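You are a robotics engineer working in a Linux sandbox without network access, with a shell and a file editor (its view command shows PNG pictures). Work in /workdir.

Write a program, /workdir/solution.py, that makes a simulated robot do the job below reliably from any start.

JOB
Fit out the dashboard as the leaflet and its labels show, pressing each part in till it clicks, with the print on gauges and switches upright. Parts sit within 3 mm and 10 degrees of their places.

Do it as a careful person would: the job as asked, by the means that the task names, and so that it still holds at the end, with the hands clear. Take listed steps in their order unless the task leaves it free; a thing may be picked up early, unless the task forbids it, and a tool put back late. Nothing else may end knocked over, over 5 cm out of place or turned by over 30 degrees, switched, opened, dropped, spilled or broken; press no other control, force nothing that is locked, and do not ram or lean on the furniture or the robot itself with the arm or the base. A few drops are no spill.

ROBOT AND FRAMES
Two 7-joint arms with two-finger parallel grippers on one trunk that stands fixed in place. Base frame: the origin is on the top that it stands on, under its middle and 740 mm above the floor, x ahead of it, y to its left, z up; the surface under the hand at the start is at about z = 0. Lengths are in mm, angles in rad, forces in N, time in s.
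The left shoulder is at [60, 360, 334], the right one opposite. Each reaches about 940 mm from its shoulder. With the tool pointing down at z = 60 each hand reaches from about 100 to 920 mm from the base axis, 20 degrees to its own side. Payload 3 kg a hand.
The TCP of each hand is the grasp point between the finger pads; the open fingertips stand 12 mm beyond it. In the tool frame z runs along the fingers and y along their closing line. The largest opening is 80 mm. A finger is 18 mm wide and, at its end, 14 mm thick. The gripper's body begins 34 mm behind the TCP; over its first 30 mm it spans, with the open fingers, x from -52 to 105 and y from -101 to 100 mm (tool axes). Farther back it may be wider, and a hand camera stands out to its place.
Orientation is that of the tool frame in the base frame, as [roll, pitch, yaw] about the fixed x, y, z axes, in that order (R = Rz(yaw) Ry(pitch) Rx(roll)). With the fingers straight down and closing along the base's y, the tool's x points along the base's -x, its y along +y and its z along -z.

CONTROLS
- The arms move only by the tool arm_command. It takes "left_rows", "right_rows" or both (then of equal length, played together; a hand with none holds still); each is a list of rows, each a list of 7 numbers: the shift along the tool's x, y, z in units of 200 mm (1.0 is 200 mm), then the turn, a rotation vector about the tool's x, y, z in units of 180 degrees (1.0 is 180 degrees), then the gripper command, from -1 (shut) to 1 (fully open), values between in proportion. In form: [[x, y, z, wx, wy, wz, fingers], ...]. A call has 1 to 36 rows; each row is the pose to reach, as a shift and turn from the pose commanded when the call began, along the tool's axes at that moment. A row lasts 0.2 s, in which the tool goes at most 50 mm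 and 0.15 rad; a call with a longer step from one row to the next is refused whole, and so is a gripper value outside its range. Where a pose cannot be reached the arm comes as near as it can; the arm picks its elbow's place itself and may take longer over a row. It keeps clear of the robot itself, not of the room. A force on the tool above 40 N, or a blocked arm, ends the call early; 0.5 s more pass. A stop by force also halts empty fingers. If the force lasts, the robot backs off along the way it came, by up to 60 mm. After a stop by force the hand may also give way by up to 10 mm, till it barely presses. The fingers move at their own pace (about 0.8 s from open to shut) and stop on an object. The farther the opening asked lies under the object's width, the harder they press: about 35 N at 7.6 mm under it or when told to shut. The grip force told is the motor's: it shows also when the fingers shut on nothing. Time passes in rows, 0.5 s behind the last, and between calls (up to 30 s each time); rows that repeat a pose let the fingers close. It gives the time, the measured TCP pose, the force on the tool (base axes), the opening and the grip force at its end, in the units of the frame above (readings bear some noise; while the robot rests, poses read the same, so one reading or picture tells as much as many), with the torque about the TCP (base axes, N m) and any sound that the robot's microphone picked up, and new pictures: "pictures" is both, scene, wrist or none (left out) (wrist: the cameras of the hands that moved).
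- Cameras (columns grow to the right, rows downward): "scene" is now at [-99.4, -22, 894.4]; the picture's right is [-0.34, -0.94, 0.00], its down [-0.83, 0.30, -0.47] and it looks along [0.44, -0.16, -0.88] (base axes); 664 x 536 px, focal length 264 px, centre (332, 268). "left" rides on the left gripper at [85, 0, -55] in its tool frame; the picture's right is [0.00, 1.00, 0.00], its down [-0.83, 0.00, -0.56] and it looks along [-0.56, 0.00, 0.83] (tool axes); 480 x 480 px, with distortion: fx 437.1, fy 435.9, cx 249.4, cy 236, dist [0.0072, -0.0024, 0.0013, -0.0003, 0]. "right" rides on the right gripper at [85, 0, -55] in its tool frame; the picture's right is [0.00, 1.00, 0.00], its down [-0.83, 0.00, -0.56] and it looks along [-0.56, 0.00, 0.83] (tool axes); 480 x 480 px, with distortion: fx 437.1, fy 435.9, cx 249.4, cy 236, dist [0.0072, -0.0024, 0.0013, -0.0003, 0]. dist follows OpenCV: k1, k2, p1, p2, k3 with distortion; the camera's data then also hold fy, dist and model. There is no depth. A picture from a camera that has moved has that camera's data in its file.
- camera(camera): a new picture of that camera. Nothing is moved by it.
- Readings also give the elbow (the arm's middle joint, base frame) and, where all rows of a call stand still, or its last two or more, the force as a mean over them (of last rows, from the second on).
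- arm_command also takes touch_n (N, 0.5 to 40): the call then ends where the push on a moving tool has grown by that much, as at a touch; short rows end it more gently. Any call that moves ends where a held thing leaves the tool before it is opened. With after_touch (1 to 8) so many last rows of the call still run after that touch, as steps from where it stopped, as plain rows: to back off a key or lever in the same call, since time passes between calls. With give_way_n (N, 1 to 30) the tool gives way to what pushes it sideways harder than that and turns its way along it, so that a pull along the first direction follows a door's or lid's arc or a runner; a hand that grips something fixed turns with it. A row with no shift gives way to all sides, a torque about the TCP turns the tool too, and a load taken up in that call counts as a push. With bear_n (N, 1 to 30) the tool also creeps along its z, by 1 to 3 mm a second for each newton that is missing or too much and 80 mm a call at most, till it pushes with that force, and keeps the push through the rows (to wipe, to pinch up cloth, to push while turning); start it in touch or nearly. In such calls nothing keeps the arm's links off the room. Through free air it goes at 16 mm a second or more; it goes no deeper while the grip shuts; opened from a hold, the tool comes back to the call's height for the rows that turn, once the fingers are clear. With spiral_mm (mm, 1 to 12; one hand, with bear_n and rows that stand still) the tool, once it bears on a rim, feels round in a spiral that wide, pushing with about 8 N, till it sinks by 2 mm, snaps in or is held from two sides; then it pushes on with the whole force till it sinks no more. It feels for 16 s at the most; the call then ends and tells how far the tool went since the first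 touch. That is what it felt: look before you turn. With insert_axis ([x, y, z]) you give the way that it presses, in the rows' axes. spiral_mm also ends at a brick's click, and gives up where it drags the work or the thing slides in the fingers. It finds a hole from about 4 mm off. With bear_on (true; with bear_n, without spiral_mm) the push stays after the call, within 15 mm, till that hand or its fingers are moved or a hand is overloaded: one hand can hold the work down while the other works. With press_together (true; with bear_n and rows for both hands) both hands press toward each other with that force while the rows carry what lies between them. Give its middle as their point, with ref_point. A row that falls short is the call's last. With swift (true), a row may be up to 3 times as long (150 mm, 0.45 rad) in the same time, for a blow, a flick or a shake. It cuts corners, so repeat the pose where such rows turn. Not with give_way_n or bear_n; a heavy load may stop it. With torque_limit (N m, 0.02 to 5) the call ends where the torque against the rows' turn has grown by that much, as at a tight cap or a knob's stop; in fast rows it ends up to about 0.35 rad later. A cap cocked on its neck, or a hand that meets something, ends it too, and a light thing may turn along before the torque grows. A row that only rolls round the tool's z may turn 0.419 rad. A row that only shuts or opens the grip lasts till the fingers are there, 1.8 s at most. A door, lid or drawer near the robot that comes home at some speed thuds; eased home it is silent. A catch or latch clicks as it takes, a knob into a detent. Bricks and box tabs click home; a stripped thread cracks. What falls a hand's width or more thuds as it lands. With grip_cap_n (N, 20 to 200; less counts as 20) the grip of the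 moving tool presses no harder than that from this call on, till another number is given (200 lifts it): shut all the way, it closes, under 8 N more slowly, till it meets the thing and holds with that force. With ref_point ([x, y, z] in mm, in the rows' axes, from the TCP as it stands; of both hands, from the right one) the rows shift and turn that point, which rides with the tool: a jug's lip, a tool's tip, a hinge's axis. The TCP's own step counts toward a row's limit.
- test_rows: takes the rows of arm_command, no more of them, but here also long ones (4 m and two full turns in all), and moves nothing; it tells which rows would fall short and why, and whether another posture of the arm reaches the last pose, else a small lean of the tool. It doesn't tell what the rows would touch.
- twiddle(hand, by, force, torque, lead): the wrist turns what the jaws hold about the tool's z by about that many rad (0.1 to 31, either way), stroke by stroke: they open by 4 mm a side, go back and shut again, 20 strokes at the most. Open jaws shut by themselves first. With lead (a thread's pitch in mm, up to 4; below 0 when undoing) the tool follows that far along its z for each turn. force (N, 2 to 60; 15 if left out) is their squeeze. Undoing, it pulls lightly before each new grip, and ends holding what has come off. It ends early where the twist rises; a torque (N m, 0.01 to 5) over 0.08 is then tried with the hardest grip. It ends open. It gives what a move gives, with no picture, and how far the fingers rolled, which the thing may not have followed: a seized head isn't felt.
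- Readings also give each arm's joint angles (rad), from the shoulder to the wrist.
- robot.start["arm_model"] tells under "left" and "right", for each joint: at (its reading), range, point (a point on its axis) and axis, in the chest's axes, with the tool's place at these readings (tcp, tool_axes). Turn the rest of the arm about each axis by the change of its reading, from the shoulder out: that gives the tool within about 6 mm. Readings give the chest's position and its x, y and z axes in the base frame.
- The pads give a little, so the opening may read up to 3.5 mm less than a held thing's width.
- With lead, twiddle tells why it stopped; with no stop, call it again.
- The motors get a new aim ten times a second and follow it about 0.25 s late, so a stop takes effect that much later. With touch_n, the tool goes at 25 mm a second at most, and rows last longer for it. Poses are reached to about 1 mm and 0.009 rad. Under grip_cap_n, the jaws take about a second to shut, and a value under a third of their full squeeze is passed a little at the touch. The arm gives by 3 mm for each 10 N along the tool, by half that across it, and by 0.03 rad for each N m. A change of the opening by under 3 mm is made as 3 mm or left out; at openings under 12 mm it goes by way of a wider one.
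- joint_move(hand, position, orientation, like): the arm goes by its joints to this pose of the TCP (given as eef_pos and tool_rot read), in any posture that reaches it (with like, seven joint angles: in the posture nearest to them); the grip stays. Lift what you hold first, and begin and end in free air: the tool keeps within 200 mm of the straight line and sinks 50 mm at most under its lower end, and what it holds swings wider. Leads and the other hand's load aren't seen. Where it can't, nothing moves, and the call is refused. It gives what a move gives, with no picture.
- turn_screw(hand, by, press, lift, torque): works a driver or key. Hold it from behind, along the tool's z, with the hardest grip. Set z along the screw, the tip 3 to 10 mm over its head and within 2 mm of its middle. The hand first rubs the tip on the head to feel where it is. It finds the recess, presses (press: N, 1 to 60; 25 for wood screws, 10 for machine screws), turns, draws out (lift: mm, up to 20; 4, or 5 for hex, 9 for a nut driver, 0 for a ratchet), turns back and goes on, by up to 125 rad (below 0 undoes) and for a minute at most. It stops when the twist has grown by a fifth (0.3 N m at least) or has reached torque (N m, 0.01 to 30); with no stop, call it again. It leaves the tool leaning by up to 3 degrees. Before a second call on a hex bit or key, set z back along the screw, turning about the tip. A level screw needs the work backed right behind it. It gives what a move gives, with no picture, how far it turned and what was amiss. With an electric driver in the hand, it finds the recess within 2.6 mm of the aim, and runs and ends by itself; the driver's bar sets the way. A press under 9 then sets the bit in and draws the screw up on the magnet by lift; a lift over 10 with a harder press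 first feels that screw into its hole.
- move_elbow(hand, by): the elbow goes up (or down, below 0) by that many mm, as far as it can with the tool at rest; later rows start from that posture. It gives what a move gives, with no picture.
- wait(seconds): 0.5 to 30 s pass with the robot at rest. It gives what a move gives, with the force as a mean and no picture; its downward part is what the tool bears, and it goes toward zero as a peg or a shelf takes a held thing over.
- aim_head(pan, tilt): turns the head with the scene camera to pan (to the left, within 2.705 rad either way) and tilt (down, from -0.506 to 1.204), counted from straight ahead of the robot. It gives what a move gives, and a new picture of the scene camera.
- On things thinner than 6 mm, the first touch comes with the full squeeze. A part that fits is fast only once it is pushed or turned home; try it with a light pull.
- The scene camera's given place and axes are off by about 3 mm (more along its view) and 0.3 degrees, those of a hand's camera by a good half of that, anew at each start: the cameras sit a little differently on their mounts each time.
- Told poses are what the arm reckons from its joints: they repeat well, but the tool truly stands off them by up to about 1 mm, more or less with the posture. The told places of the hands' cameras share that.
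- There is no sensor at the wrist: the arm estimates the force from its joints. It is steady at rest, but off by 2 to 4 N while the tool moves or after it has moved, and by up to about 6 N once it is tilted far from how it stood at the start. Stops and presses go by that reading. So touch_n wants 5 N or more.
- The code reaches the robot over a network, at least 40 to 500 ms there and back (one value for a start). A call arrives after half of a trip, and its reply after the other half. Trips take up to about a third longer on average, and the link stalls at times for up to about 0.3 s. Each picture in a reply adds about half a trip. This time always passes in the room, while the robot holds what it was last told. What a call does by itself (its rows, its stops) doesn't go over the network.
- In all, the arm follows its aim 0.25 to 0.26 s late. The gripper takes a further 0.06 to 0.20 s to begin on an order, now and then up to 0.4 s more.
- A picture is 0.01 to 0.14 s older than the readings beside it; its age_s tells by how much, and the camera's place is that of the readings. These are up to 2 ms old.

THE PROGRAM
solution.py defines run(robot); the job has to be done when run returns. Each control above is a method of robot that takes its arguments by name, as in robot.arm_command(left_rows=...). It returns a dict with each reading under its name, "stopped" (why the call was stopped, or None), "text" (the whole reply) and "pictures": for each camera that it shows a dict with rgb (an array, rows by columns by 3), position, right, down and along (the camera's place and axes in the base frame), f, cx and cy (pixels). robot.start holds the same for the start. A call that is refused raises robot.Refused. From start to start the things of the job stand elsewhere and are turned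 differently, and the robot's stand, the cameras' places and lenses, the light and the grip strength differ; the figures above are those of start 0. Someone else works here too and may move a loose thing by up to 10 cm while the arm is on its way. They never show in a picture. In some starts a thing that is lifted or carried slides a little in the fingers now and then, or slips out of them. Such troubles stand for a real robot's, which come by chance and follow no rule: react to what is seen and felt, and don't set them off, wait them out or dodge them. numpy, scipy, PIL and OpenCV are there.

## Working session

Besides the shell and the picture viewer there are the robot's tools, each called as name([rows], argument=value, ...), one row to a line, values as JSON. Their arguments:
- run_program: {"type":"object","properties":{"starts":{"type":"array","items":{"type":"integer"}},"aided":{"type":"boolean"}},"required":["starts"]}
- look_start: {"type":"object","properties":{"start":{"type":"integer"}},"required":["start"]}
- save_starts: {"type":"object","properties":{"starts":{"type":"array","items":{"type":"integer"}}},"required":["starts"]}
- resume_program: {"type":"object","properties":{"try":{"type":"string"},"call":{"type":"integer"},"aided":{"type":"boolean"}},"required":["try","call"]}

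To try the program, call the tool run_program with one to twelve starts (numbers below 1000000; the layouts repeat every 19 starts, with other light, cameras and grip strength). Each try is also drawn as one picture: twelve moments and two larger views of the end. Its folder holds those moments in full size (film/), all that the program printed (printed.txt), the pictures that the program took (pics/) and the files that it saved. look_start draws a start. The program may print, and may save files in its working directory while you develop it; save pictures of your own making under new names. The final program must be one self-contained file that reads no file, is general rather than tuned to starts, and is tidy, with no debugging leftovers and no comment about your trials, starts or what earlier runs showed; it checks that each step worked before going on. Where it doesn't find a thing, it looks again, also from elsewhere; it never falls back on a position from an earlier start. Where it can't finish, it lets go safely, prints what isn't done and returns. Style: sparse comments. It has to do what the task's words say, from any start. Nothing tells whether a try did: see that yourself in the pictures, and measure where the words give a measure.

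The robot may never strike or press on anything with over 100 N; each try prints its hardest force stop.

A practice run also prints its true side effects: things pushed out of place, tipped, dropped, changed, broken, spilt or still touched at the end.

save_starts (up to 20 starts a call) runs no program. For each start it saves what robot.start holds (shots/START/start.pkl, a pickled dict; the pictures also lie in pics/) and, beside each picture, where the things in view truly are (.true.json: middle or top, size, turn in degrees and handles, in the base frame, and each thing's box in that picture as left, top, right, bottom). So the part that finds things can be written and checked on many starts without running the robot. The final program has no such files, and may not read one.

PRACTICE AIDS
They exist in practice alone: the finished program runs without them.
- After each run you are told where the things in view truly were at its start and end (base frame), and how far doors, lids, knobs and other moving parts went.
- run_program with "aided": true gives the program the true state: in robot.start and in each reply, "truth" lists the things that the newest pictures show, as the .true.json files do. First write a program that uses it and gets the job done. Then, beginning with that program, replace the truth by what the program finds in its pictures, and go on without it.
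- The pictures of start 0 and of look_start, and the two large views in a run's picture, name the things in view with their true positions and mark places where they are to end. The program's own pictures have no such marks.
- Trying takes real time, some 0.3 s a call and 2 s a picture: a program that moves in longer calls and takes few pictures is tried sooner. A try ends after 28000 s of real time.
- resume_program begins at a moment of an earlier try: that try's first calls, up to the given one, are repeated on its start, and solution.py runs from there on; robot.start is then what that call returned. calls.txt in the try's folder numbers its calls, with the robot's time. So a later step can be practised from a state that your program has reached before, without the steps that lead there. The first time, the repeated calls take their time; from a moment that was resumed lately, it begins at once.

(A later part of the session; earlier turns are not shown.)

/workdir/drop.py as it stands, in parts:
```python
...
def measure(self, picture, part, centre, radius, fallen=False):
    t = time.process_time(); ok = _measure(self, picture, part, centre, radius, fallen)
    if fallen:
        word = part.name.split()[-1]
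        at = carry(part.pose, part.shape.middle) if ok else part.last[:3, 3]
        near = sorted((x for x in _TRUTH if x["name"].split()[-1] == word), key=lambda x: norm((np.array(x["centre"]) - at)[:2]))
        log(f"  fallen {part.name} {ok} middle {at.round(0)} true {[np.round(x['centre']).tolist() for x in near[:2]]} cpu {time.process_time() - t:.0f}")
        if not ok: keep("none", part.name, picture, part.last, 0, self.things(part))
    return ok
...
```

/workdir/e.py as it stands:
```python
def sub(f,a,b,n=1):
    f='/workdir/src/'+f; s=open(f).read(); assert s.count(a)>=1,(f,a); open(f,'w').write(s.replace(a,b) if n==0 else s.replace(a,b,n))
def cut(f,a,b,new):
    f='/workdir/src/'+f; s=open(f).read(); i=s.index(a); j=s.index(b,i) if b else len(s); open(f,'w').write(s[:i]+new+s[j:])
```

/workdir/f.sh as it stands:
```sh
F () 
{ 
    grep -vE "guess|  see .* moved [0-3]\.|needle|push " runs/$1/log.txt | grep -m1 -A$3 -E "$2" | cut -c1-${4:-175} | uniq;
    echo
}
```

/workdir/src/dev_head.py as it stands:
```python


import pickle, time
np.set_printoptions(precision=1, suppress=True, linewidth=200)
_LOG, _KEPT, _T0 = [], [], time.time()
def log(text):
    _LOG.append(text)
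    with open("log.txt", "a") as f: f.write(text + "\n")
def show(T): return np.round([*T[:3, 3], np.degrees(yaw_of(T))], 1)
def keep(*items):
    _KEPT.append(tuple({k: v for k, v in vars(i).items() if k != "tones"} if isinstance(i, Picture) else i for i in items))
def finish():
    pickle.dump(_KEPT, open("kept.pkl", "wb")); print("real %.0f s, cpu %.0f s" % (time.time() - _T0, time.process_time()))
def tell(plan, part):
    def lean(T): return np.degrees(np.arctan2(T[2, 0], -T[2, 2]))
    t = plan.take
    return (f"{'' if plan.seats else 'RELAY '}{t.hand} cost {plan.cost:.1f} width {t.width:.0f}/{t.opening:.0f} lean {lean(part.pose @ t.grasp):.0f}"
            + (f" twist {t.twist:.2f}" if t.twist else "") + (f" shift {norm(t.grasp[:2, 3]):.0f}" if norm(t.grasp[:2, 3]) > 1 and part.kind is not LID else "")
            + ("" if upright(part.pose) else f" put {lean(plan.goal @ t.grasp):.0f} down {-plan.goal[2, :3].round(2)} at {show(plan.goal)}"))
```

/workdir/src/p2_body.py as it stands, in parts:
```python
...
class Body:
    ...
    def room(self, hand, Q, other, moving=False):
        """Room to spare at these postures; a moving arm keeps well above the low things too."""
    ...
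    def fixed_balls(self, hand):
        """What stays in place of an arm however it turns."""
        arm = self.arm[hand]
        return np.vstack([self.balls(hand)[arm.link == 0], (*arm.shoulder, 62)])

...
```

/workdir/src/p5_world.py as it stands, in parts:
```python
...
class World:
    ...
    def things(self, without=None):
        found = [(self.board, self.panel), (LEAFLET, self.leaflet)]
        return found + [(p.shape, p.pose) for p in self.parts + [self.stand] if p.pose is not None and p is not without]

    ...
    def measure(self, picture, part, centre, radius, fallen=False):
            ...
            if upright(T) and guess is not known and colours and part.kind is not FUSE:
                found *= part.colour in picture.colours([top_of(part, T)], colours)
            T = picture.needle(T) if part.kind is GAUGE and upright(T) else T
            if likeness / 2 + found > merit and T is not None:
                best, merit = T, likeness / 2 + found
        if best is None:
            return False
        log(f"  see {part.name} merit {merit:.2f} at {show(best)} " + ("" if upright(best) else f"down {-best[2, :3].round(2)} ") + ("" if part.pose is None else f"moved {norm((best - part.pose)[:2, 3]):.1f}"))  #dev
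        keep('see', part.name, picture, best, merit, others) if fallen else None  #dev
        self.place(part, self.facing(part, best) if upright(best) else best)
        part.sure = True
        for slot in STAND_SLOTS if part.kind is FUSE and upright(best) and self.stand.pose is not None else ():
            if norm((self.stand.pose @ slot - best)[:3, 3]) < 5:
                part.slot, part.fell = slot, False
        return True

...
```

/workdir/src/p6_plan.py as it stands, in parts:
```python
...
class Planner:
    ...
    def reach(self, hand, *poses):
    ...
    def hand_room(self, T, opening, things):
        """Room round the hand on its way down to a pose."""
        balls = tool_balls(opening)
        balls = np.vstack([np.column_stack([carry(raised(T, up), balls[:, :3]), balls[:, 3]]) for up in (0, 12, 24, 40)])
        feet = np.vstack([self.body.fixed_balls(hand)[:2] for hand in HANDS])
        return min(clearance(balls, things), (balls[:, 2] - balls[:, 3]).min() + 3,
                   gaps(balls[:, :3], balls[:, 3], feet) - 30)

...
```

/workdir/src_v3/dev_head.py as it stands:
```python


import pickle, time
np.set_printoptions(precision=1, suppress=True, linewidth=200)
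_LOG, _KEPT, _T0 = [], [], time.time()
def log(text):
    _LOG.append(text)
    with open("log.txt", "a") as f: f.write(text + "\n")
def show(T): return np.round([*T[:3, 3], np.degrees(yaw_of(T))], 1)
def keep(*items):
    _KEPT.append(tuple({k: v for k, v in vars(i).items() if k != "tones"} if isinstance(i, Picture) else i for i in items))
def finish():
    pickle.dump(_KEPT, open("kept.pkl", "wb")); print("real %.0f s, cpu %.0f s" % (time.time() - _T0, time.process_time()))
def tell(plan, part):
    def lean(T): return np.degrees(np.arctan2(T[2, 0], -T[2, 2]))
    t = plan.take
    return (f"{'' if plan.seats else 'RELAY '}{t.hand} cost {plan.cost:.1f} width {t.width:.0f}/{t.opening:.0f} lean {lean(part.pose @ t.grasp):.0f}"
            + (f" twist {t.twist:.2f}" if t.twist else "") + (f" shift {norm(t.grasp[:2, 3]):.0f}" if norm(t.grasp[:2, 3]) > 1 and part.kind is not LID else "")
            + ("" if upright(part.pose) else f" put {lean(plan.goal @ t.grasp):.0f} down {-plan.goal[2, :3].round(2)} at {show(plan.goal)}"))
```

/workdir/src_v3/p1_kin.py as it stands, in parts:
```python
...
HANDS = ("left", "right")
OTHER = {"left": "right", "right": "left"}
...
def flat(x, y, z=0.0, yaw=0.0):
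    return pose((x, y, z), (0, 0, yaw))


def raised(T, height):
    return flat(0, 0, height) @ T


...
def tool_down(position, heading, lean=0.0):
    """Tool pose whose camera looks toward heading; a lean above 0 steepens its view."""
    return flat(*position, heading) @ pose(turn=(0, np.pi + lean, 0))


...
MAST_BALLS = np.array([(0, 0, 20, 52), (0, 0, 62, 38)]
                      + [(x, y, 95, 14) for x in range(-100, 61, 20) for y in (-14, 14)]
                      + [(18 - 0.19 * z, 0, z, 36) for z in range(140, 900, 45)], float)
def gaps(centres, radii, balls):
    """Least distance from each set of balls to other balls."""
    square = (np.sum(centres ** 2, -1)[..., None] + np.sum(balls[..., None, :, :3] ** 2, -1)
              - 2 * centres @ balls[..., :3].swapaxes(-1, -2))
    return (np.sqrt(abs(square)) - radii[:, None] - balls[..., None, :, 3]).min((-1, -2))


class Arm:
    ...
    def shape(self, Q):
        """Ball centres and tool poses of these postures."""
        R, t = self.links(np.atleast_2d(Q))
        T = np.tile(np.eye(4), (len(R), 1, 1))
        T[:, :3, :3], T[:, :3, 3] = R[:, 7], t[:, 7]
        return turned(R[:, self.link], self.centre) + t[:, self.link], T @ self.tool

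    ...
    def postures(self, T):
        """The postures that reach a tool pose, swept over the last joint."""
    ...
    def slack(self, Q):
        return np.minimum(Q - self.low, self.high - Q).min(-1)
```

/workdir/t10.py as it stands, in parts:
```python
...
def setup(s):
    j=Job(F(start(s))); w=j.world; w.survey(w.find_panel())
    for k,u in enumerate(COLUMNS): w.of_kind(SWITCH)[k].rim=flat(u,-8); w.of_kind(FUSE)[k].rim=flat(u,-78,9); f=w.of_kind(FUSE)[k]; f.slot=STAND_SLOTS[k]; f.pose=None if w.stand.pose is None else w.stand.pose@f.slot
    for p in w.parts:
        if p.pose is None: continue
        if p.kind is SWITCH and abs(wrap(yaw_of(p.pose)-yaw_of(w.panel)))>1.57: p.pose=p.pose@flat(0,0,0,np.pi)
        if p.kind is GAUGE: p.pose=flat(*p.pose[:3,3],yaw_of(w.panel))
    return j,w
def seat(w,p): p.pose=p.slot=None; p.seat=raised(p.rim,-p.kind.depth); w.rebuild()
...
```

```bash
cd /workdir && cat > t27.py <<'E'
from t10 import *
s=int(sys.argv[1]); j,w=setup(s); b=j.body; pl=j.planner
x,y,yaw=map(float,sys.argv[2:5])
P=w.parts[8]
for p in w.parts[:8]: seat(w,p)
P.pose=flat(x,y,0,np.radians(yaw))
def parts(hand,T):
    arm=b.arm[hand]; Q=arm.postures(T); Q=Q[(arm.slack(Q)>0.08)&(Q[:,3]>0.62)]
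    if not len(Q): return -99
    Q=Q[b.room(hand,Q,b.fixed_balls(OTHER[hand]))>-1]
    if not len(Q): return -99
    c,_=arm.shape(Q); link,r=arm.link,arm.radius
    balls=np.concatenate([c,np.tile(r[:,None],(len(c),1,1))],2)
    return np.min([gaps(c[:,link>1],r[link>1],b.fixed_balls(OTHER[hand]))-33,gaps(c[:,link>=5],r[link>=5],balls[:,link<=1])-32,gaps(c[:,link>1],r[link>1],MAST_BALLS)-3],0).max()
A=range(0,360,15)
for hand in HANDS:
    print(hand,' '.join('%6d'%a for a in A))
    for lean in (-33,-24,-12,0,12,24,36,48,56,64):
        l=np.radians(lean); z=27.5+12*np.cos(l)+8*abs(np.sin(l)); row=[]
        for a in A:
            T=tool_down((x,y,z),np.radians(yaw+a),l); r=min(parts(hand,raised(T,h)) for h in (0,78))
            f=pl.reach(hand,raised(T,78),T) if r>-5 else None
            row.append('     .' if r<-5 else '%2d/%2d%s'%(r,pl.hand_room(T,63,w.things(P)),'+' if f else '-'))
        if set(row)!={'     .'}: print('%4d '%lean,' '.join(row))
E
python t27.py 9 102.5 -247.2 -68 | tr -s ' '; python t27.py 10 79 -124 -59 | tr -s ' '
```

```text
left 0 15 30 45 60 75 90 105 120 135 150 165 180 195 210 225 240 255 270 285 300 315 330 345
 -33 . . . . . . . . . . . . . . . . . . . 0/-15- 0/-5- 0/ 3- 0/-2- 0/-12-
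 56 . . . . . . 0/-23- 3/-15+ 3/-5+ 3/ 4+ 3/-2+ . . . . . . . . . . . . .
 64 . . . . . . 4/-23+ 15/-15+ 17/-5+ 18/ 4+ . . . . . . . . . . . . . .
right 0 15 30 45 60 75 90 105 120 135 150 165 180 195 210 225 240 255 270 285 300 315 330 345
 56 . . . . . . 1/-23+ 4/-15+ 4/-5+ 4/ 4+ 4/-2+ 4/-12+ . . . . . . . . . . . .
 64 . . . . . . 5/-23+ 16/-15+ 18/-5+ 19/ 4+ 18/-2+ . . . . . . . . . . . . .
left 0 15 30 45 60 75 90 105 120 135 150 165 180 195 210 225 240 255 270 285 300 315 330 345
 -33 . . . . . . 12/23+ 17/23+ . . . . 8/23+ 24/23+ 22/23+ 28/23+ 17/23+ 0/23- . . . 6/23+ . .
 -24 . . . . . . 0/31- 12/31+ 10/21+ . . 5/17+ 25/31+ 32/31+ 27/27+ 29/29+ 11/31+ . . . 4/31+ 7/31+ . .
 -12 . . 2/31- . . 0/30+ 6/31+ 14/31+ 21/29+ 9/20+ 8/19+ 17/25+ 35/31+ 42/31+ 33/31+ 18/30+ 3/31+ . . 3/31+ 16/31+ 1/31+ . .
 0 . 6/30+ 18/30+ 7/30+ . . 2/30+ 14/30+ 26/30+ 21/28+ 20/28+ 28/30+ 27/30+ 28/30+ 23/30+ 7/30+ . . 2/30+ 14/30+ 25/30+ 3/30+ . .
 12 10/31+ 19/31+ 28/31+ 18/30+ 3/31+ . . 3/31+ 16/31+ 28/31+ 28/31+ 27/31+ 32/31+ 21/31+ 10/31+ . . 0/30+ 7/31+ 12/31+ 22/31+ 15/31+ 4/31+ 3/31+
 24 25/31+ 32/31+ 27/27+ 29/29+ 11/31+ . . . 4/31+ 17/31+ 20/31+ 3/31+ . . . . . . 0/31- 14/31+ 10/31+ . . 5/31+
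 36 4/32+ 22/31+ 21/24+ 28/29+ 20/32+ 0/32+ . . . 6/32+ 0/32+ . . . . . . . 17/28+ 14/32+ . . . .
 48 1/31+ 15/25+ 17/20+ 27/27+ 29/31+ 7/31+ . . . . . . . . . . . 3/21+ 14/23+ 11/31+ . . . .
 56 0/26- 11/21+ 15/18+ 28/25+ 35/26+ 13/26+ . . . . . . . . . . . 1/19+ 11/19+ 0/26+ . . . .
 64 . 8/16+ 14/15+ 27/16+ 41/16+ 19/16+ . . . . . . . . . . . 1/16+ 9/16+ . . . . .
right 0 15 30 45 60 75 90 105 120 135 150 165 180 195 210 225 240 255 270 285 300 315 330 345
 -33 . . . . . 4/23+ . . . . . . . . 23/23+ 29/23+ . 0/23- . . . 6/23+ . .
 -24 . . . . . 2/27+ . . . . . . . . 28/27+ 29/29+ . . . . 4/31+ 7/31+ . .
 -12 . . . . . 0/30- 7/31- 4/31- 15/29- 10/20+ 9/19+ 18/25+ 36/31+ 39/31+ 34/31+ 18/30+ 3/31+ . . . . . . .
 0 . 6/30- 18/30- 7/30- . . 2/30- 14/30- 26/30- 22/28- 7/28- 29/30- 34/30- 35/30- 23/30- 7/30- . . 2/30- 14/30- 25/30- 3/30- . .
 12 10/31+ 19/31+ 28/31+ 18/30+ 3/31+ . . . . . . . . . . . . 0/30- 7/31- 4/31- 15/31- 15/31+ 4/31+ 3/31+
 24 . . 28/27+ 29/29+ . . . . 4/31+ 17/31+ 20/31+ 3/31+ . . . . . 2/27+ . . . . . .
 36 . . 22/24+ . . 0/32+ . . . 5/32+ 0/32+ . . . . . . 5/25+ . . . . . .
 48 . . 18/20+ . 29/31+ 7/31+ . . . . . . . . . . . . 15/23+ . . . . .
 56 . 12/21+ 16/18+ 29/25+ 35/26+ 13/26+ . . . . . . . . . . . . 12/19+ . . . . .
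 64 . 9/16+ . 28/16+ 41/16+ 19/16+ . . . . . . . . . . . . 10/16+ . . . . .
```

```bash
cd /workdir && . f.sh; F 031_start57 "TROUBLE the fuses" 3; F 031_start57 "DROP 30" 26 150; grep -A40 "DROP fuse cover" runs/031_start57/log.txt | grep -E "cover" | cut -c1-150 | head -14;  grep -A40 "DROP fuse cover" runs/031_start62/log.txt | grep -E "cover" | cut -c1-150 | head -8; F 031_start62 "^5 A" 14 150;  F 031_start65 "^BILGE" 16 150
```

```text
TROUBLE the fuses cannot be told apart (call 225)
  stand ['red', 'yellow', 'tan', 'green', 'blue', 'purple']
5 A fuse: t 367 call 227 right cost 4.9 width 5/21 lean 24
  grip 4.3 of 5.0 off [-0.3 -0.3 -0.7] 

DROP 30 A fuse 0
SLIP 30 A fuse at [ 544.2 -622.3   87.2  -12.3] call 319
  see 30 A fuse merit 1.22 at [ 583.5 -618.9   34.4  177.3] down [ 0. -0.  1.] 
  fallen 30 A fuse True middle [ 584. -619.   25.] true [[584.0, -618.0, 26.0]] cpu 6
30 A fuse: t 529 call 323 RELAY right cost 17.7 width 5/21 lean -33 shift 6 put 48 down [ 1.  -0.   0.1] at [ 505.8 -507.8   12.2  -90.2]
  fallen 30 A fuse True middle [ 584. -618.   26.] true [[584.0, -618.0, 26.0]] cpu 5
30 A fuse: t 543 call 326 RELAY right cost 20.3 width 5/21 lean -33 shift 6 put 48 down [ 1.  -0.   0.2] at [ 499.  -505.1   12.4 -135.1]
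  fallen 30 A fuse True middle [ 585. -618.   27.] true [[584.0, -618.0, 26.0]] cpu 5
  grip 4.0 of 5.0 off [ 0.  -0.9 -1.1] 
  hand 0.95 [-0.2 -0.4 -0. ] [-0.2 -0.   0.1] slid 0.97 [-0.8 -0.4  0.7] [-0.3  5.1  0.5] width 4.0
    drift right [-0.23, -0.2, 0.32, 0.12, 0.09, 0.14, 0.12]
  fallen 30 A fuse False middle [ 499. -505.   14.] true [[505.0, -500.0, 9.0], [420.0, -382.0, 58.0]] cpu 7
  see 30 A fuse merit 1.30 at [ 498.8 -505.2    8.1   42.5] down [ 1.   0.  -0.1] 
  fallen 30 A fuse True middle [ 505. -499.    9.] true [[505.0, -500.0, 9.0]] cpu 7
TROUBLE the 30 A fuse is out of reach (call 347)
  see 30 A fuse merit 1.31 at [ 498.9 -505.3    8.1   42. ] down [ 1.   0.  -0.1] 
  fallen 30 A fuse True middle [ 505. -499.    9.] true [[505.0, -500.0, 9.0]] cpu 7
TROUBLE the 30 A fuse is out of reach (call 348)
  see 30 A fuse merit 1.10 at [ 498.4 -506.7    8.8   52.2] down [ 1. -0. -0.] 
  fallen 30 A fuse True middle [ 505. -500.    9.] true [[505.0, -500.0, 9.0], [420.0, -382.0, 58.0]] cpu 7
TROUBLE the 30 A fuse is out of reach (call 350)
  see 30 A fuse merit 1.26 at [ 497.6 -505.3    9.1   54.4] down [ 1. -0. -0.] 
  fallen 30 A fuse True middle [ 504. -499.    9.] true [[505.0, -500.0, 9.0]] cpu 7
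TROUBLE the 30 A fuse is out of reach (call 352)
  see 30 A fuse merit 1.25 at [ 498.4 -505.1    8.2   46.5] down [ 1.  -0.  -0.1] 
  fallen 30 A fuse True middle [ 505. -499.    9.] true [[505.0, -500.0, 9.0], [336.0, -298.0, 58.0]] cpu 9
TROUBLE the 30 A fuse is out of reach (call 354)

DROP fuse cover 1
SLIP fuse cover at [ 364.  -336.3  101.1  -45. ] call 431
  fallen fuse cover False middle [ 364. -336.  101.] true [[279.0, -401.0, 13.0]] cpu 3
  fallen fuse cover False middle [ 364. -336.  101.] true [[279.0, -401.0, 13.0]] cpu 4
fuse cover: t 916 call 440 right cost 4.1 width 26/42 lean -0
  fallen fuse cover False middle [ 364. -336.  101.] true [[279.0, -401.0, 13.0]] cpu 1
  LOST fuse cover at [ 830.7 -304.1    0.   -73.1]
  fallen fuse cover False middle [ 831. -304.    0.] true [[279.0, -401.0, 13.0]] cpu 2
  fallen fuse cover False middle [ 831. -304.    0.] true [[279.0, -401.0, 13.0]] cpu 2
TROUBLE the fuse cover is out of reach (call 449)
  fallen fuse cover False middle [ 858. -302.    0.] true [[279.0, -401.0, 13.0]] cpu 3
  fallen fuse cover False middle [ 858. -302.    0.] true [[279.0, -401.0, 13.0]] cpu 2
  fallen fuse cover False middle [ 858. -302.    0.] true [[279.0, -401.0, 13.0]] cpu 4
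  fallen fuse cover False middle [ 858. -302.    0.] true [[279.0, -401.0, 13.0]] cpu 2
DROP fuse cover 1
SLIP fuse cover at [ 382.6 -365.7  101.6  -45.2] call 385
  fallen fuse cover False middle [ 383. -366.  102.] true [[282.0, -450.0, 13.0]] cpu 3
  fallen fuse cover False middle [ 383. -366.  102.] true [[282.0, -450.0, 13.0]] cpu 4
  fallen fuse cover False middle [ 383. -366.  102.] true [[282.0, -450.0, 13.0]] cpu 1
  fallen fuse cover False middle [ 383. -366.  102.] true [[282.0, -450.0, 13.0]] cpu 2
  fallen fuse cover False middle [ 383. -366.  102.] true [[282.0, -450.0, 13.0]] cpu 4
  fallen fuse cover False middle [ 383. -366.  102.] true [[282.0, -450.0, 13.0]] cpu 3
5 A fuse: t 402 call 227 right cost 5.7 width 5/21 lean 36
  grip 4.6 of 5.0 off [ 0.1 -0.2  0.1] 
  hand 0.55 [0.4 1.3 0.2] [ 0.2  0.2 -0.1] slid 0.86 [ 7.6  1.4 -2.8] [ 0.4 -6.9 -0.3] width 4.6 SLID
  hole 0.75 [-0.5  1.3  0.6] aim [0.3 0.6 9.7] in -9.7 of 3.3 clicks 0
  hand 0.87 [ 0.3 -0.2 -0.3] [-0.1 -0.3  0.1] slid 0.87 [ 0.6 -0.2 -0.6] [-0.3 -3.1  0.3] width 4.6
  hole 0.82 [-0.6  1.2  0.6] aim [0.8 0.1 9.6] in -9.6 of 3.15 clicks 0
  hand 0.84 [ 0.1  0.1 -0.1] [-0.1 -0.2  0.1] slid 0.82 [ 0.   0.1 -0.2] [-0.2 -2.9  0.2] width 4.6
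  hole 0.70 [-0.4  1.1  0.6] aim [-0.3  0.3  8.4] in -8.4 of 3.15 clicks 0
  hand 0.00 [-0. -0. -0.] [-0.  0. -0.] slid 0.00 [-0. -0. -0.] [-0.  0. -0.] width 4.6
TROUBLE the 5 A fuse does not go in (call 256)
  fallen 5 A fuse False middle [ 625. -555.   24.] true [[626.0, -557.0, 19.0], [599.0, -532.0, 19.0]] cpu 8
  fallen 5 A fuse False middle [ 625. -555.   24.] true [[626.0, -557.0, 19.0], [599.0, -532.0, 19.0]] cpu 5
  see 5 A fuse merit 1.38 at [ 625.9 -554.3   11.2  -42.6] 

BILGE switch: t 316 call 161 left cost 1.6 width 42/58 lean -0
  grip 44.5 of 42.0 off [-0.3  0.2 -0.4] 
  hand 0.11 [ 0.4 -0.2 -0.2] [-0.   0.5  0. ] slid 0.28 [ 3.1 -0.  -6.1] [ 0.3  5.8 -0.1] width 44.5 SLID
  hole 0.87 [-2.2 -1.  -1. ] aim [ 0.1 -0.2  3.1] in 4.5 of 22.0 clicks 0
  press BILGE switch 20 {}: top [ 0.6 -0.8 17.6] clicks False
  press BILGE switch 30 {}: top [ 0.6 -0.8 17.6] clicks False
  press BILGE switch 30 {'spiral_mm': 2}: top [ 0.9 -1.3 17.7] clicks False
TROUBLE the BILGE switch did not click (call 187)
  see BILGE switch merit 1.22 at [ 412.5 -281.2   31.5  -41.6] 
  fallen BILGE switch True middle [ 417. -276.   48.] true [[416.0, -275.0, 55.0], [386.0, -249.0, 42.0]] cpu 13
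BILGE switch: t 372 call 190 right cost 5.6 width 22/29 lean 47
  see BILGE switch merit 1.09 at [ 419.3 -275.2   29.9  -43.7] moved 9.1
  fallen BILGE switch True middle [ 420. -272.   48.] true [[416.0, -275.0, 55.0], [386.0, -249.0, 42.0]] cpu 6
BILGE switch: t 395 call 196 left cost 3.3 width 42/49 lean -5
  see BILGE switch merit 1.13 at [ 411.  -282.9   36.5  -43.2] moved 11.3
  fallen BILGE switch True middle [ 417. -276.   52.] true [[416.0, -275.0, 55.0], [386.0, -249.0, 42.0]] cpu 7
BILGE switch: t 405 call 199 right cost 4.7 width 22/29 lean 41
```

```bash
cd /workdir && . f.sh; F 031_start63 "DROP 5" 6 150; F 031_start67 "DROP FUEL" 22 150; F 031_start61 "DROP BILGE" 30 150; F 031_start65 "DROP HORN" 20 150
```

```text
DROP 5 A fuse 2
SLIP 5 A fuse at [ 311.  -275.6   71.1  -44.8] call 347
  see 5 A fuse merit 1.34 at [ 281.6 -204.4    2.4 -162. ] down [ 0.  1. -0.] 
  fallen 5 A fuse True middle [ 284. -213.    3.] true [[285.0, -212.0, 2.0], [510.0, -518.0, 19.0]] cpu 7
TROUBLE the 5 A fuse is out of reach (call 351)
  see 5 A fuse merit 1.35 at [ 283.7 -202.8    3.8 -162.7] down [-0.  1.  0.] 
  fallen 5 A fuse True middle [ 286. -212.    3.] true [[285.0, -212.0, 2.0]] cpu 6

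DROP FUEL gauge 1
SLIP FUEL gauge at [ 420.2 -174.1  104.   -43.8] call 19
  see FUEL gauge merit 1.27 at [ 421.1 -178.1   88.3  146.4] down [ 0.1 -0.   1. ] 
  fallen FUEL gauge True middle [ 423. -179.   68.] true [[427.0, -185.0, 57.0], [369.0, -44.0, 20.0]] cpu 5
FUEL gauge: t 60 call 25 RELAY left cost 16.5 width 58/74 lean -24 shift 1 put 56 down [ 1.  -0.   0.1] at [ 236.8 -144.8   30.9   45. ]
  see FUEL gauge merit 0.99 at [ 443.7 -196.6   82.9  128. ] down [-0.4  0.1  0.9] moved 29.1
  fallen FUEL gauge True middle [ 436. -192.   65.] true [[427.0, -185.0, 57.0], [369.0, -44.0, 20.0]] cpu 3
TROUBLE the FUEL gauge is out of reach (call 27)
  see FUEL gauge merit 1.10 at [ 432.8 -182.6   18.5  -36.6] 
  fallen FUEL gauge True middle [ 434. -188.   38.] true [[427.0, -185.0, 57.0], [369.0, -44.0, 20.0]] cpu 5
TROUBLE the FUEL gauge is out of reach (call 29)
  see FUEL gauge merit 1.03 at [ 434.3 -195.6   50.8  -38.8] 
  fallen FUEL gauge True middle [ 436. -196.   71.] true [[427.0, -185.0, 57.0], [369.0, -44.0, 20.0]] cpu 5
FUEL gauge: t 109 call 32 left cost 2.9 width 58/74 lean -5
  see FUEL gauge merit 1.06 at [ 435.  -184.    16.4   -6.3] moved 11.6
  fallen FUEL gauge True middle [ 433. -186.   36.] true [[427.0, -185.0, 57.0], [369.0, -44.0, 20.0]] cpu 3
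TROUBLE the FUEL gauge is out of reach (call 34)
  see FUEL gauge merit 1.02 at [ 414.8 -184.8   24.4  -29.9] 
  fallen FUEL gauge True middle [ 422. -191.   42.] true [[427.0, -185.0, 57.0], [369.0, -44.0, 20.0]] cpu 5
FUEL gauge: t 140 call 36 left cost 9.1 width 58/74 lean -4 shift 6
  fallen FUEL gauge False middle [ 435. -184.   16.] true [[427.0, -185.0, 57.0], [369.0, -44.0, 20.0]] cpu 3
  LOST FUEL gauge at [ 414.8 -184.8   24.4  -29.9]
  see FUEL gauge merit 1.39 at [ 441.8 -197.3   84.5  164.5] down [-0.5 -0.1  0.9] 

DROP BILGE switch 1
SLIP BILGE switch at [ 428.4 -286.6  103.3  -45.1] call 135
  fallen BILGE switch False middle [ 428. -287.  103.] true [[386.0, -249.0, 42.0], [370.0, -294.0, 67.0]] cpu 12
  see BILGE switch merit 0.96 at [ 373.2 -290.8   82.3  -18.7] down [ 0.1 -0.1  1. ] 
  fallen BILGE switch True middle [ 371. -291.   64.] true [[370.0, -294.0, 67.0], [386.0, -249.0, 42.0]] cpu 12
BILGE switch: t 282 call 144 RELAY right cost 20.6 width 24/35 lean -33 put 48 down [ 0.  -1.   0.1] at [ 293.  -426.2   25.3  129.6]
  fallen BILGE switch True middle [ 370. -292.   65.] true [[370.0, -294.0, 67.0], [386.0, -249.0, 42.0]] cpu 9
BILGE switch: t 317 call 147 RELAY right cost 16.2 width 24/35 lean -33 shift 1 put 48 down [ 0.  -1.  -0.1] at [ 293.2 -426.3   20.3  130.2]
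  fallen BILGE switch True middle [ 369. -295.   67.] true [[370.0, -294.0, 67.0], [386.0, -249.0, 42.0]] cpu 10
  grip 24.3 of 24.4 off [ 0.1  0.  -0.1] 
    drift right [0.2, -0.32, -0.11, -0.0, -0.08, -0.27, 0.25]
    refused right [-0.94, 0.18, 0.59, 2.7, -2.14, -0.48, 0.7] [-1.54, 0.65, 1.04, 2.76, -0.5, -0.49, 0.18]
  hand 0.66 [-1.1  0.1 -0.9] [ 0.3 -2.1 -0.2] slid 0.88 [ 0.2 -0.5  4.8] [ 0.6 11.4 -0.7] width 24.3 SLID
    drift right [0.56, -0.74, -0.3, -0.03, 0.17, 0.61, 0.1]
    drift right [-0.58, 0.37, 0.65, 0.06, 0.06, -0.53, 0.03]
  see BILGE switch merit 1.23 at [ 284.7 -435.5   16.8  131. ] down [ 0.  -1.  -0.2] 
  fallen BILGE switch True middle [ 298. -424.   21.] true [[299.0, -423.0, 22.0], [386.0, -249.0, 42.0]] cpu 14
BILGE switch: t 383 call 170 RELAY left cost 5.3 width 24/40 lean 48 put -24 down [ 0.  -0.1 -1. ] at [ 278.7 -441.7    0.3   -0.3]
  fallen BILGE switch True middle [ 299. -424.   21.] true [[299.0, -423.0, 22.0], [386.0, -249.0, 42.0]] cpu 3
  grip 40.0 of 24.4 off [-17.1   0.9  14.9] stopped in row 7 (left hand): the force on the tool changed 
TROUBLE the fingers missed the BILGE switch (call 179)
BILGE switch: t 419 call 179 RELAY right cost 8.2 width 24/40 lean 48 put -24 down [ 0.  -0.1 -1. ] at [ 306.  -415.6    0.5  135. ]
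  fallen BILGE switch True middle [ 298. -424.   21.] true [[299.0, -423.0, 22.0], [386.0, -249.0, 42.0]] cpu 3
  grip 40.3 of 24.4 off [-15.2  -0.   12.9] stopped in row 7 (right hand): the force on the tool changed
TROUBLE the fingers missed the BILGE switch (call 187)
BILGE switch: t 436 call 187 RELAY left cost 6.5 width 24/40 lean 36 put -24 down [-0.  -0.3 -1. ] at [ 278.8 -437.9    4.     0.1]
  fallen BILGE switch True middle [ 299. -424.   21.] true [[299.0, -423.0, 22.0], [386.0, -249.0, 42.0]] cpu 3
  grip 40.0 of 24.4 off [-3.6  0.3  3.5] stopped in row 10 (left hand): the force on the tool changed
TROUBLE the fingers missed the BILGE switch (call 195)
BILGE switch: t 455 call 195 RELAY right cost 9.7 width 24/40 lean 36 put -24 down [ 0.  -0.3 -1. ] at [ 303.2 -418.4    4.4  134.9]
  fallen BILGE switch True middle [ 298. -424.   21.] true [[299.0, -423.0, 22.0], [386.0, -249.0, 42.0]] cpu 3

DROP HORN switch 2
SLIP HORN switch at [ 445.5 -306.2   71.8  -44.5] call 236
  see HORN switch merit 1.13 at [ 454.5 -305.4   57.8  -72.4] down [-1.  -0.1 -0.2] 
  fallen HORN switch True middle [ 443. -291.   61.] true [[441.0, -293.0, 58.0], [414.0, -276.0, 42.0]] cpu 16
HORN switch: t 478 call 241 RELAY right cost 25.9 width 47/54 lean -12 shift 3 put -12 down [-1.  -0.1 -0.2] at [ 309.8 -469.5   10.6   17.8]
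  fallen HORN switch True middle [ 441. -291.   56.] true [[441.0, -293.0, 58.0], [414.0, -276.0, 42.0]] cpu 9
HORN switch: t 513 call 243 RELAY right cost 23.3 width 47/54 lean -12 shift 7 put -12 down [-1.   0.  -0.2] at [ 394.8 -497.5    9.6  129.1]
  fallen HORN switch True middle [ 441. -291.   55.] true [[441.0, -293.0, 58.0], [414.0, -276.0, 42.0]] cpu 9
  grip 54.5 of 47.0 off [1.5 0.  5.8] stopped in row 6 (right hand): the force on the tool changed
TROUBLE the fingers missed the HORN switch (call 249)
HORN switch: t 559 call 249 RELAY left cost 27.0 width 47/54 lean -12 shift 7 put -12 down [-1.   0.  -0.2] at [ 252.4 -186.8    9.6  -96.7]
  fallen HORN switch True middle [ 440. -291.   55.] true [[441.0, -293.0, 58.0], [414.0, -276.0, 42.0]] cpu 10
  grip 54.5 of 47.0 off [ 1.8 -0.3  6. ] stopped in row 6 (left hand): the force on the tool changed 
TROUBLE the fingers missed the HORN switch (call 257)
HORN switch: t 611 call 257 RELAY right cost 24.9 width 47/54 lean 12 shift 7 put 12 down [-1.   0.  -0.2] at [ 338.  -441.1    9.7   41.1]
  fallen HORN switch True middle [ 443. -292.   57.] true [[441.0, -293.0, 58.0], [414.0, -276.0, 42.0]] cpu 7
  grip 46.5 of 47.0 off [ 0.2 -0.1  2.7] 
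  hand 0.73 [-0.1  0.  -0.4] [ 0.1 -0.1 -0. ] slid 0.74 [-0.1  0.1 -0.4] [ 0.2 -0.2  0. ] width 46.5
    drift right [-0.34, -0.03, 0.42, -0.09, 0.26, -0.17, -0.14]
    drift right [0.51, 0.05, -0.66, 0.13, -0.42, 0.25, 0.22]
  see HORN switch merit 1.42 at [ 339.4 -441.5   10.3   73.4] down [-1.   0.1 -0.1] 
```

```bash
cd /workdir && python - <<'E'
from e import *
sub('p5_world.py',"keep('see', part.name, picture, best, merit, others) if fallen","keep('see', part.name, picture, best, merit) if fallen")
E
sed -i 's/keep("none", part.name, picture, part.last, 0, self.things(part))/keep("none", part.name, picture, part.last, 0)/' drop.py
grep -h -B1 -A1 "SLID" runs/031*/log.txt | grep -E "SLID|hole" | cut -c1-130; ls runs/031_start62/pics | grep png | sed -n '28,44p' | tr '\n' ' '; grep -h "grip .* of 42" runs/031*/log.txt | awk '{print int($2+0.5)}' | sort -n | uniq -c | tr '\n' ';'; grep -B8 -m1 "grip 44.5" runs/031_start65/log.txt | cut -c1-120;  grep -h -B2 "^SLIP" runs/031_start{57,58,66,67}/log.txt | grep -v DROP | grep -E "SLIP|left the" | cut -c1-100
```

```text
  hand 0.21 [0.8 0.7 1.3] [-0.1 -0.2  0.1] slid 0.80 [-0.3  0.9  6.5] [ 0.1  3.7 -0.2] width 21.1 SLID
  hole 0.84 [ 0.4  0.  -0.9] aim [0.3 0.6 2.4] in 20.3 of 22.0 clicks 0
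  hand 0.55 [-0.5  0.4 -0.6] [ 0.1 -0.6 -0.1] slid 0.72 [ 0.4  0.4 -1. ] [-0.2 -3.1 -0.5] width 4.6 SLID
  hand 0.30 [1.4 0.8 1.3] [-0.2 -0.1  0.1] slid 0.70 [-0.6  0.   6.9] [-1.   1.9  0.5] width 21.2 SLID
  hole 0.84 [ 0.9  0.8 -0.5] aim [0.4 0.2 2.9] in 20.5 of 22.0 clicks 0
  hand 0.44 [1.4 0.3 2.5] [-0.3  0.8  0.2] slid 0.77 [-0.6 -0.2  4.3] [-1.1  2.3  0.7] width 40.9 SLID
  hole 0.85 [ 0.7  1.2 -0.2] aim [-0.1 -0.2  3.1] in 21.0 of 22.0 clicks 0
  hand 0.66 [-1.1  0.1 -0.9] [ 0.3 -2.1 -0.2] slid 0.88 [ 0.2 -0.5  4.8] [ 0.6 11.4 -0.7] width 24.3 SLID
  hand 0.55 [0.4 1.3 0.2] [ 0.2  0.2 -0.1] slid 0.86 [ 7.6  1.4 -2.8] [ 0.4 -6.9 -0.3] width 4.6 SLID
  hole 0.75 [-0.5  1.3  0.6] aim [0.3 0.6 9.7] in -9.7 of 3.3 clicks 0
  hand 0.53 [-0.2  1.3  0.3] [ 0.2  0.  -0.2] slid 0.70 [-0.9  1.5  0.8] [ 0.9 -0.1 -0.7] width 4.2 SLID
  hole 0.84 [-0.4  1.4  0.3] aim [ 0.5 -0.1  3.4] in 1.2 of 6.3 clicks 0
  hand 0.59 [-0.2 -0.1 -0.3] [-0.2 -0.  -0. ] slid 0.77 [ 0.4 -0.2 -0.7] [-0.8 -1.5 -0.1] width 4.0 SLID
  hole 0.84 [0.2 1.3 0.4] aim [0.2 0.4 3.1] in -1.0 of 6.3 clicks 0
  hand 0.11 [ 0.4 -0.2 -0.2] [-0.   0.5  0. ] slid 0.28 [ 3.1 -0.  -6.1] [ 0.3  5.8 -0.1] width 44.5 SLID
  hole 0.87 [-2.2 -1.  -1. ] aim [ 0.1 -0.2  3.1] in 4.5 of 22.0 clicks 0
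  hand 0.52 [ 0.1  0.8 -1.8] [-0.3  0.1  0.2] slid 0.85 [-1.   0.9  1.1] [-0.1 11.2  0.2] width 46.5 SLID
  hand 0.62 [0.4 1.1 0.7] [ 0.1  0.1 -0.1] slid 0.78 [0.7 0.3 0.8] [ 0.2 -1.2  0.1] width 4.2 SLID
  hole 0.83 [-0.5  0.1  0.6] aim [-0.1 -0.6  2.5] in 0.5 of 6.3 clicks 0
  hand 0.58 [ 0.9 -0.4  0.3] [0.1 0.  0. ] slid 0.75 [ 1.9 -0.4 -0.1] [ 0.1 -1.5  0.1] width 4.5 SLID
  hole 0.81 [0.5 1.  1. ] aim [ 0.4 -0.2  3. ] in -1.4 of 6.3 clicks 0
  hand 0.56 [0.  0.1 0.6] [-0.  -0.5 -0. ] slid 0.79 [ 1.7  0.4 -2.3] [ 0.2 -4.6 -0.2] width 24.3 SLID
243_right.png 253_right.png 263_right.png 267_right.png 275_right.png 280_right.png 285_right.png 291_right.png 297_right.png 299_right.png 300_scene.png 301_scene.png 302_scene.png 303_scene.png 306_left.png 308_left.png 310_right.png       4 0;     54 41;      1 43;      2 44;      1 45;      2 46;  see ANCHOR switch merit 1.31 at [ 241.1 -214.5   -1.3  -59.9] moved 2.3
  grip 41.0 of 42.0 off [ 0.2 -0.3  0.1] 
  hand 0.60 [-0.3 -0.5 -0.5] [ 0.1  0.7 -0. ] slid 0.59 [-0.3 -0.5 -0.6] [ 0.1  1.8 -0. ] width 41.0
  hole 0.87 [-2.4 -0.8 -0.6] aim [0.4 0.2 4.1] in 21.1 of 22.0 clicks 0
  push 15 21.5 off [ 1.4 -0.6] clicks 0
  push 26 22.3 off [ 1.  -0.5] clicks 1
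BILGE switch: t 316 call 161 left cost 1.6 width 42/58 lean -0
  see BILGE switch merit 1.33 at [290.6 -21.8  -1.1 -44.5] moved 0.7
  grip 44.5 of 42.0 off [-0.3  0.2 -0.4] 
    ! arm_command stopped in row 3 (right hand): the held thing left the tool; the commanded pose is
SLIP TRIM gauge at [263.6 -11.7  77.4 -47.8] call 62
SLIP 30 A fuse at [ 544.2 -622.3   87.2  -12.3] call 319
SLIP fuse cover at [ 364.  -336.3  101.1  -45. ] call 431
SLIP FUEL gauge at [ 438.8 -261.3  105.5  -45.3] call 20
    ! joint_move stopped (left hand): the held thing left the tool; the commanded pose is now the me
SLIP PUMP switch at [485.  -51.1 104.4 -27.3] call 230
SLIP PUMP switch at [ 519.6 -313.   103.7  -45.5] call 288
SLIP TRIM gauge at [303.5  60.8  76.  -19.1] call 62
SLIP HORN switch at [ 451.8 -349.   102.   -45.3] call 170
    ! arm_command stopped in row 3 (right hand): the held thing left the tool; the commanded pose is
SLIP fuse cover at [ 683.4 -577.4   77.6  -74.5] call 392
SLIP FUEL gauge at [ 420.2 -174.1  104.   -43.8] call 19
    ! joint_move stopped (right hand): the held thing left the tool; the commanded pose is now the m
SLIP DECK switch at [ 441.7 -211.5  108.1  -34.2] call 201
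    ! arm_command stopped in row 3 (left hand): the held thing left the tool; the commanded pose is 
SLIP DECK switch at [ 306.2 -129.7   76.9  -88.5] call 235
SLIP 3 A fuse at [ 333.9 -363.3  104.6  -44.4] call 385
    ! arm_command stopped in row 3 (right hand): the held thing left the tool; the commanded pose is
SLIP fuse cover at [ 693.9 -563.7   78.6  -37.1] call 520
```

```bash
cd /workdir; ls; wc -l src/*; ls runs | tail -5; cat build.py; cat e.py; cat f.sh; cat anom.sh
```

```text
anom.sh
ba.pkl
build.py
dev.py
drop.py
e.py
f.sh
found0.pkl
found19.pkl
kin.py
lib0.py
m1.py
m2.py
m3.py
o1.txt
o2.txt
pics
pl.pkl
pp.pkl
probe.py
px.py
runs
sheet.py
shots
solution.py
src
src_v1
src_v2
src_v3
start0
t1.py
t10.py
t11.py
t12.py
t13.py
t14.py
t15.py
t16.py
t17.py
t18.py
t19.py
t2.py
t20.py
t21.py
t22.py
t23.py
t24.py
t25.py
t26.py
t27.py
t3.py
t4.py
t5.py
t6.py
t7.py
t8.py
t9.py
v
xbase.py
   19 src/dev_head.py
  190 src/p1_kin.py
  263 src/p2_body.py
  196 src/p3_shapes.py
  211 src/p4_picture.py
  311 src/p5_world.py
  202 src/p6_plan.py
  353 src/p7_job.py
 1745 total
031_start64
031_start65
031_start66
031_start67
031_start69
import sys,glob
src=''.join(open(f).read() for f in sorted(glob.glob('/workdir/src/p*.py')))
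if 'final' in sys.argv:
    src=''.join(l for l in src.splitlines(True) if not l.rstrip().endswith('#dev'))
else: src+=open('/workdir/src/dev_head.py').read()
open('/workdir/solution.py','w').write(src); compile(src,'s','exec')
def sub(f,a,b,n=1):
    f='/workdir/src/'+f; s=open(f).read(); assert s.count(a)>=1,(f,a); open(f,'w').write(s.replace(a,b) if n==0 else s.replace(a,b,n))
def cut(f,a,b,new):
    f='/workdir/src/'+f; s=open(f).read(); i=s.index(a); j=s.index(b,i) if b else len(s); open(f,'w').write(s[:i]+new+s[j:])
F () 
{ 
    grep -vE "guess|  see .* moved [0-3]\.|needle|push " runs/$1/log.txt | grep -m1 -A$3 -E "$2" | cut -c1-${4:-175} | uniq;
    echo
}
for d in runs/$1_start*; do echo "== $d $(tail -1 $d/printed.txt)"; grep -E "TROUBLE|SLIP|SLID|LOST|pop|RELAY|twist|GIVE|shut on|refused|view:" $d/log.txt | cut -c1-${2:-150} | uniq | head -${3:-12}; done
```

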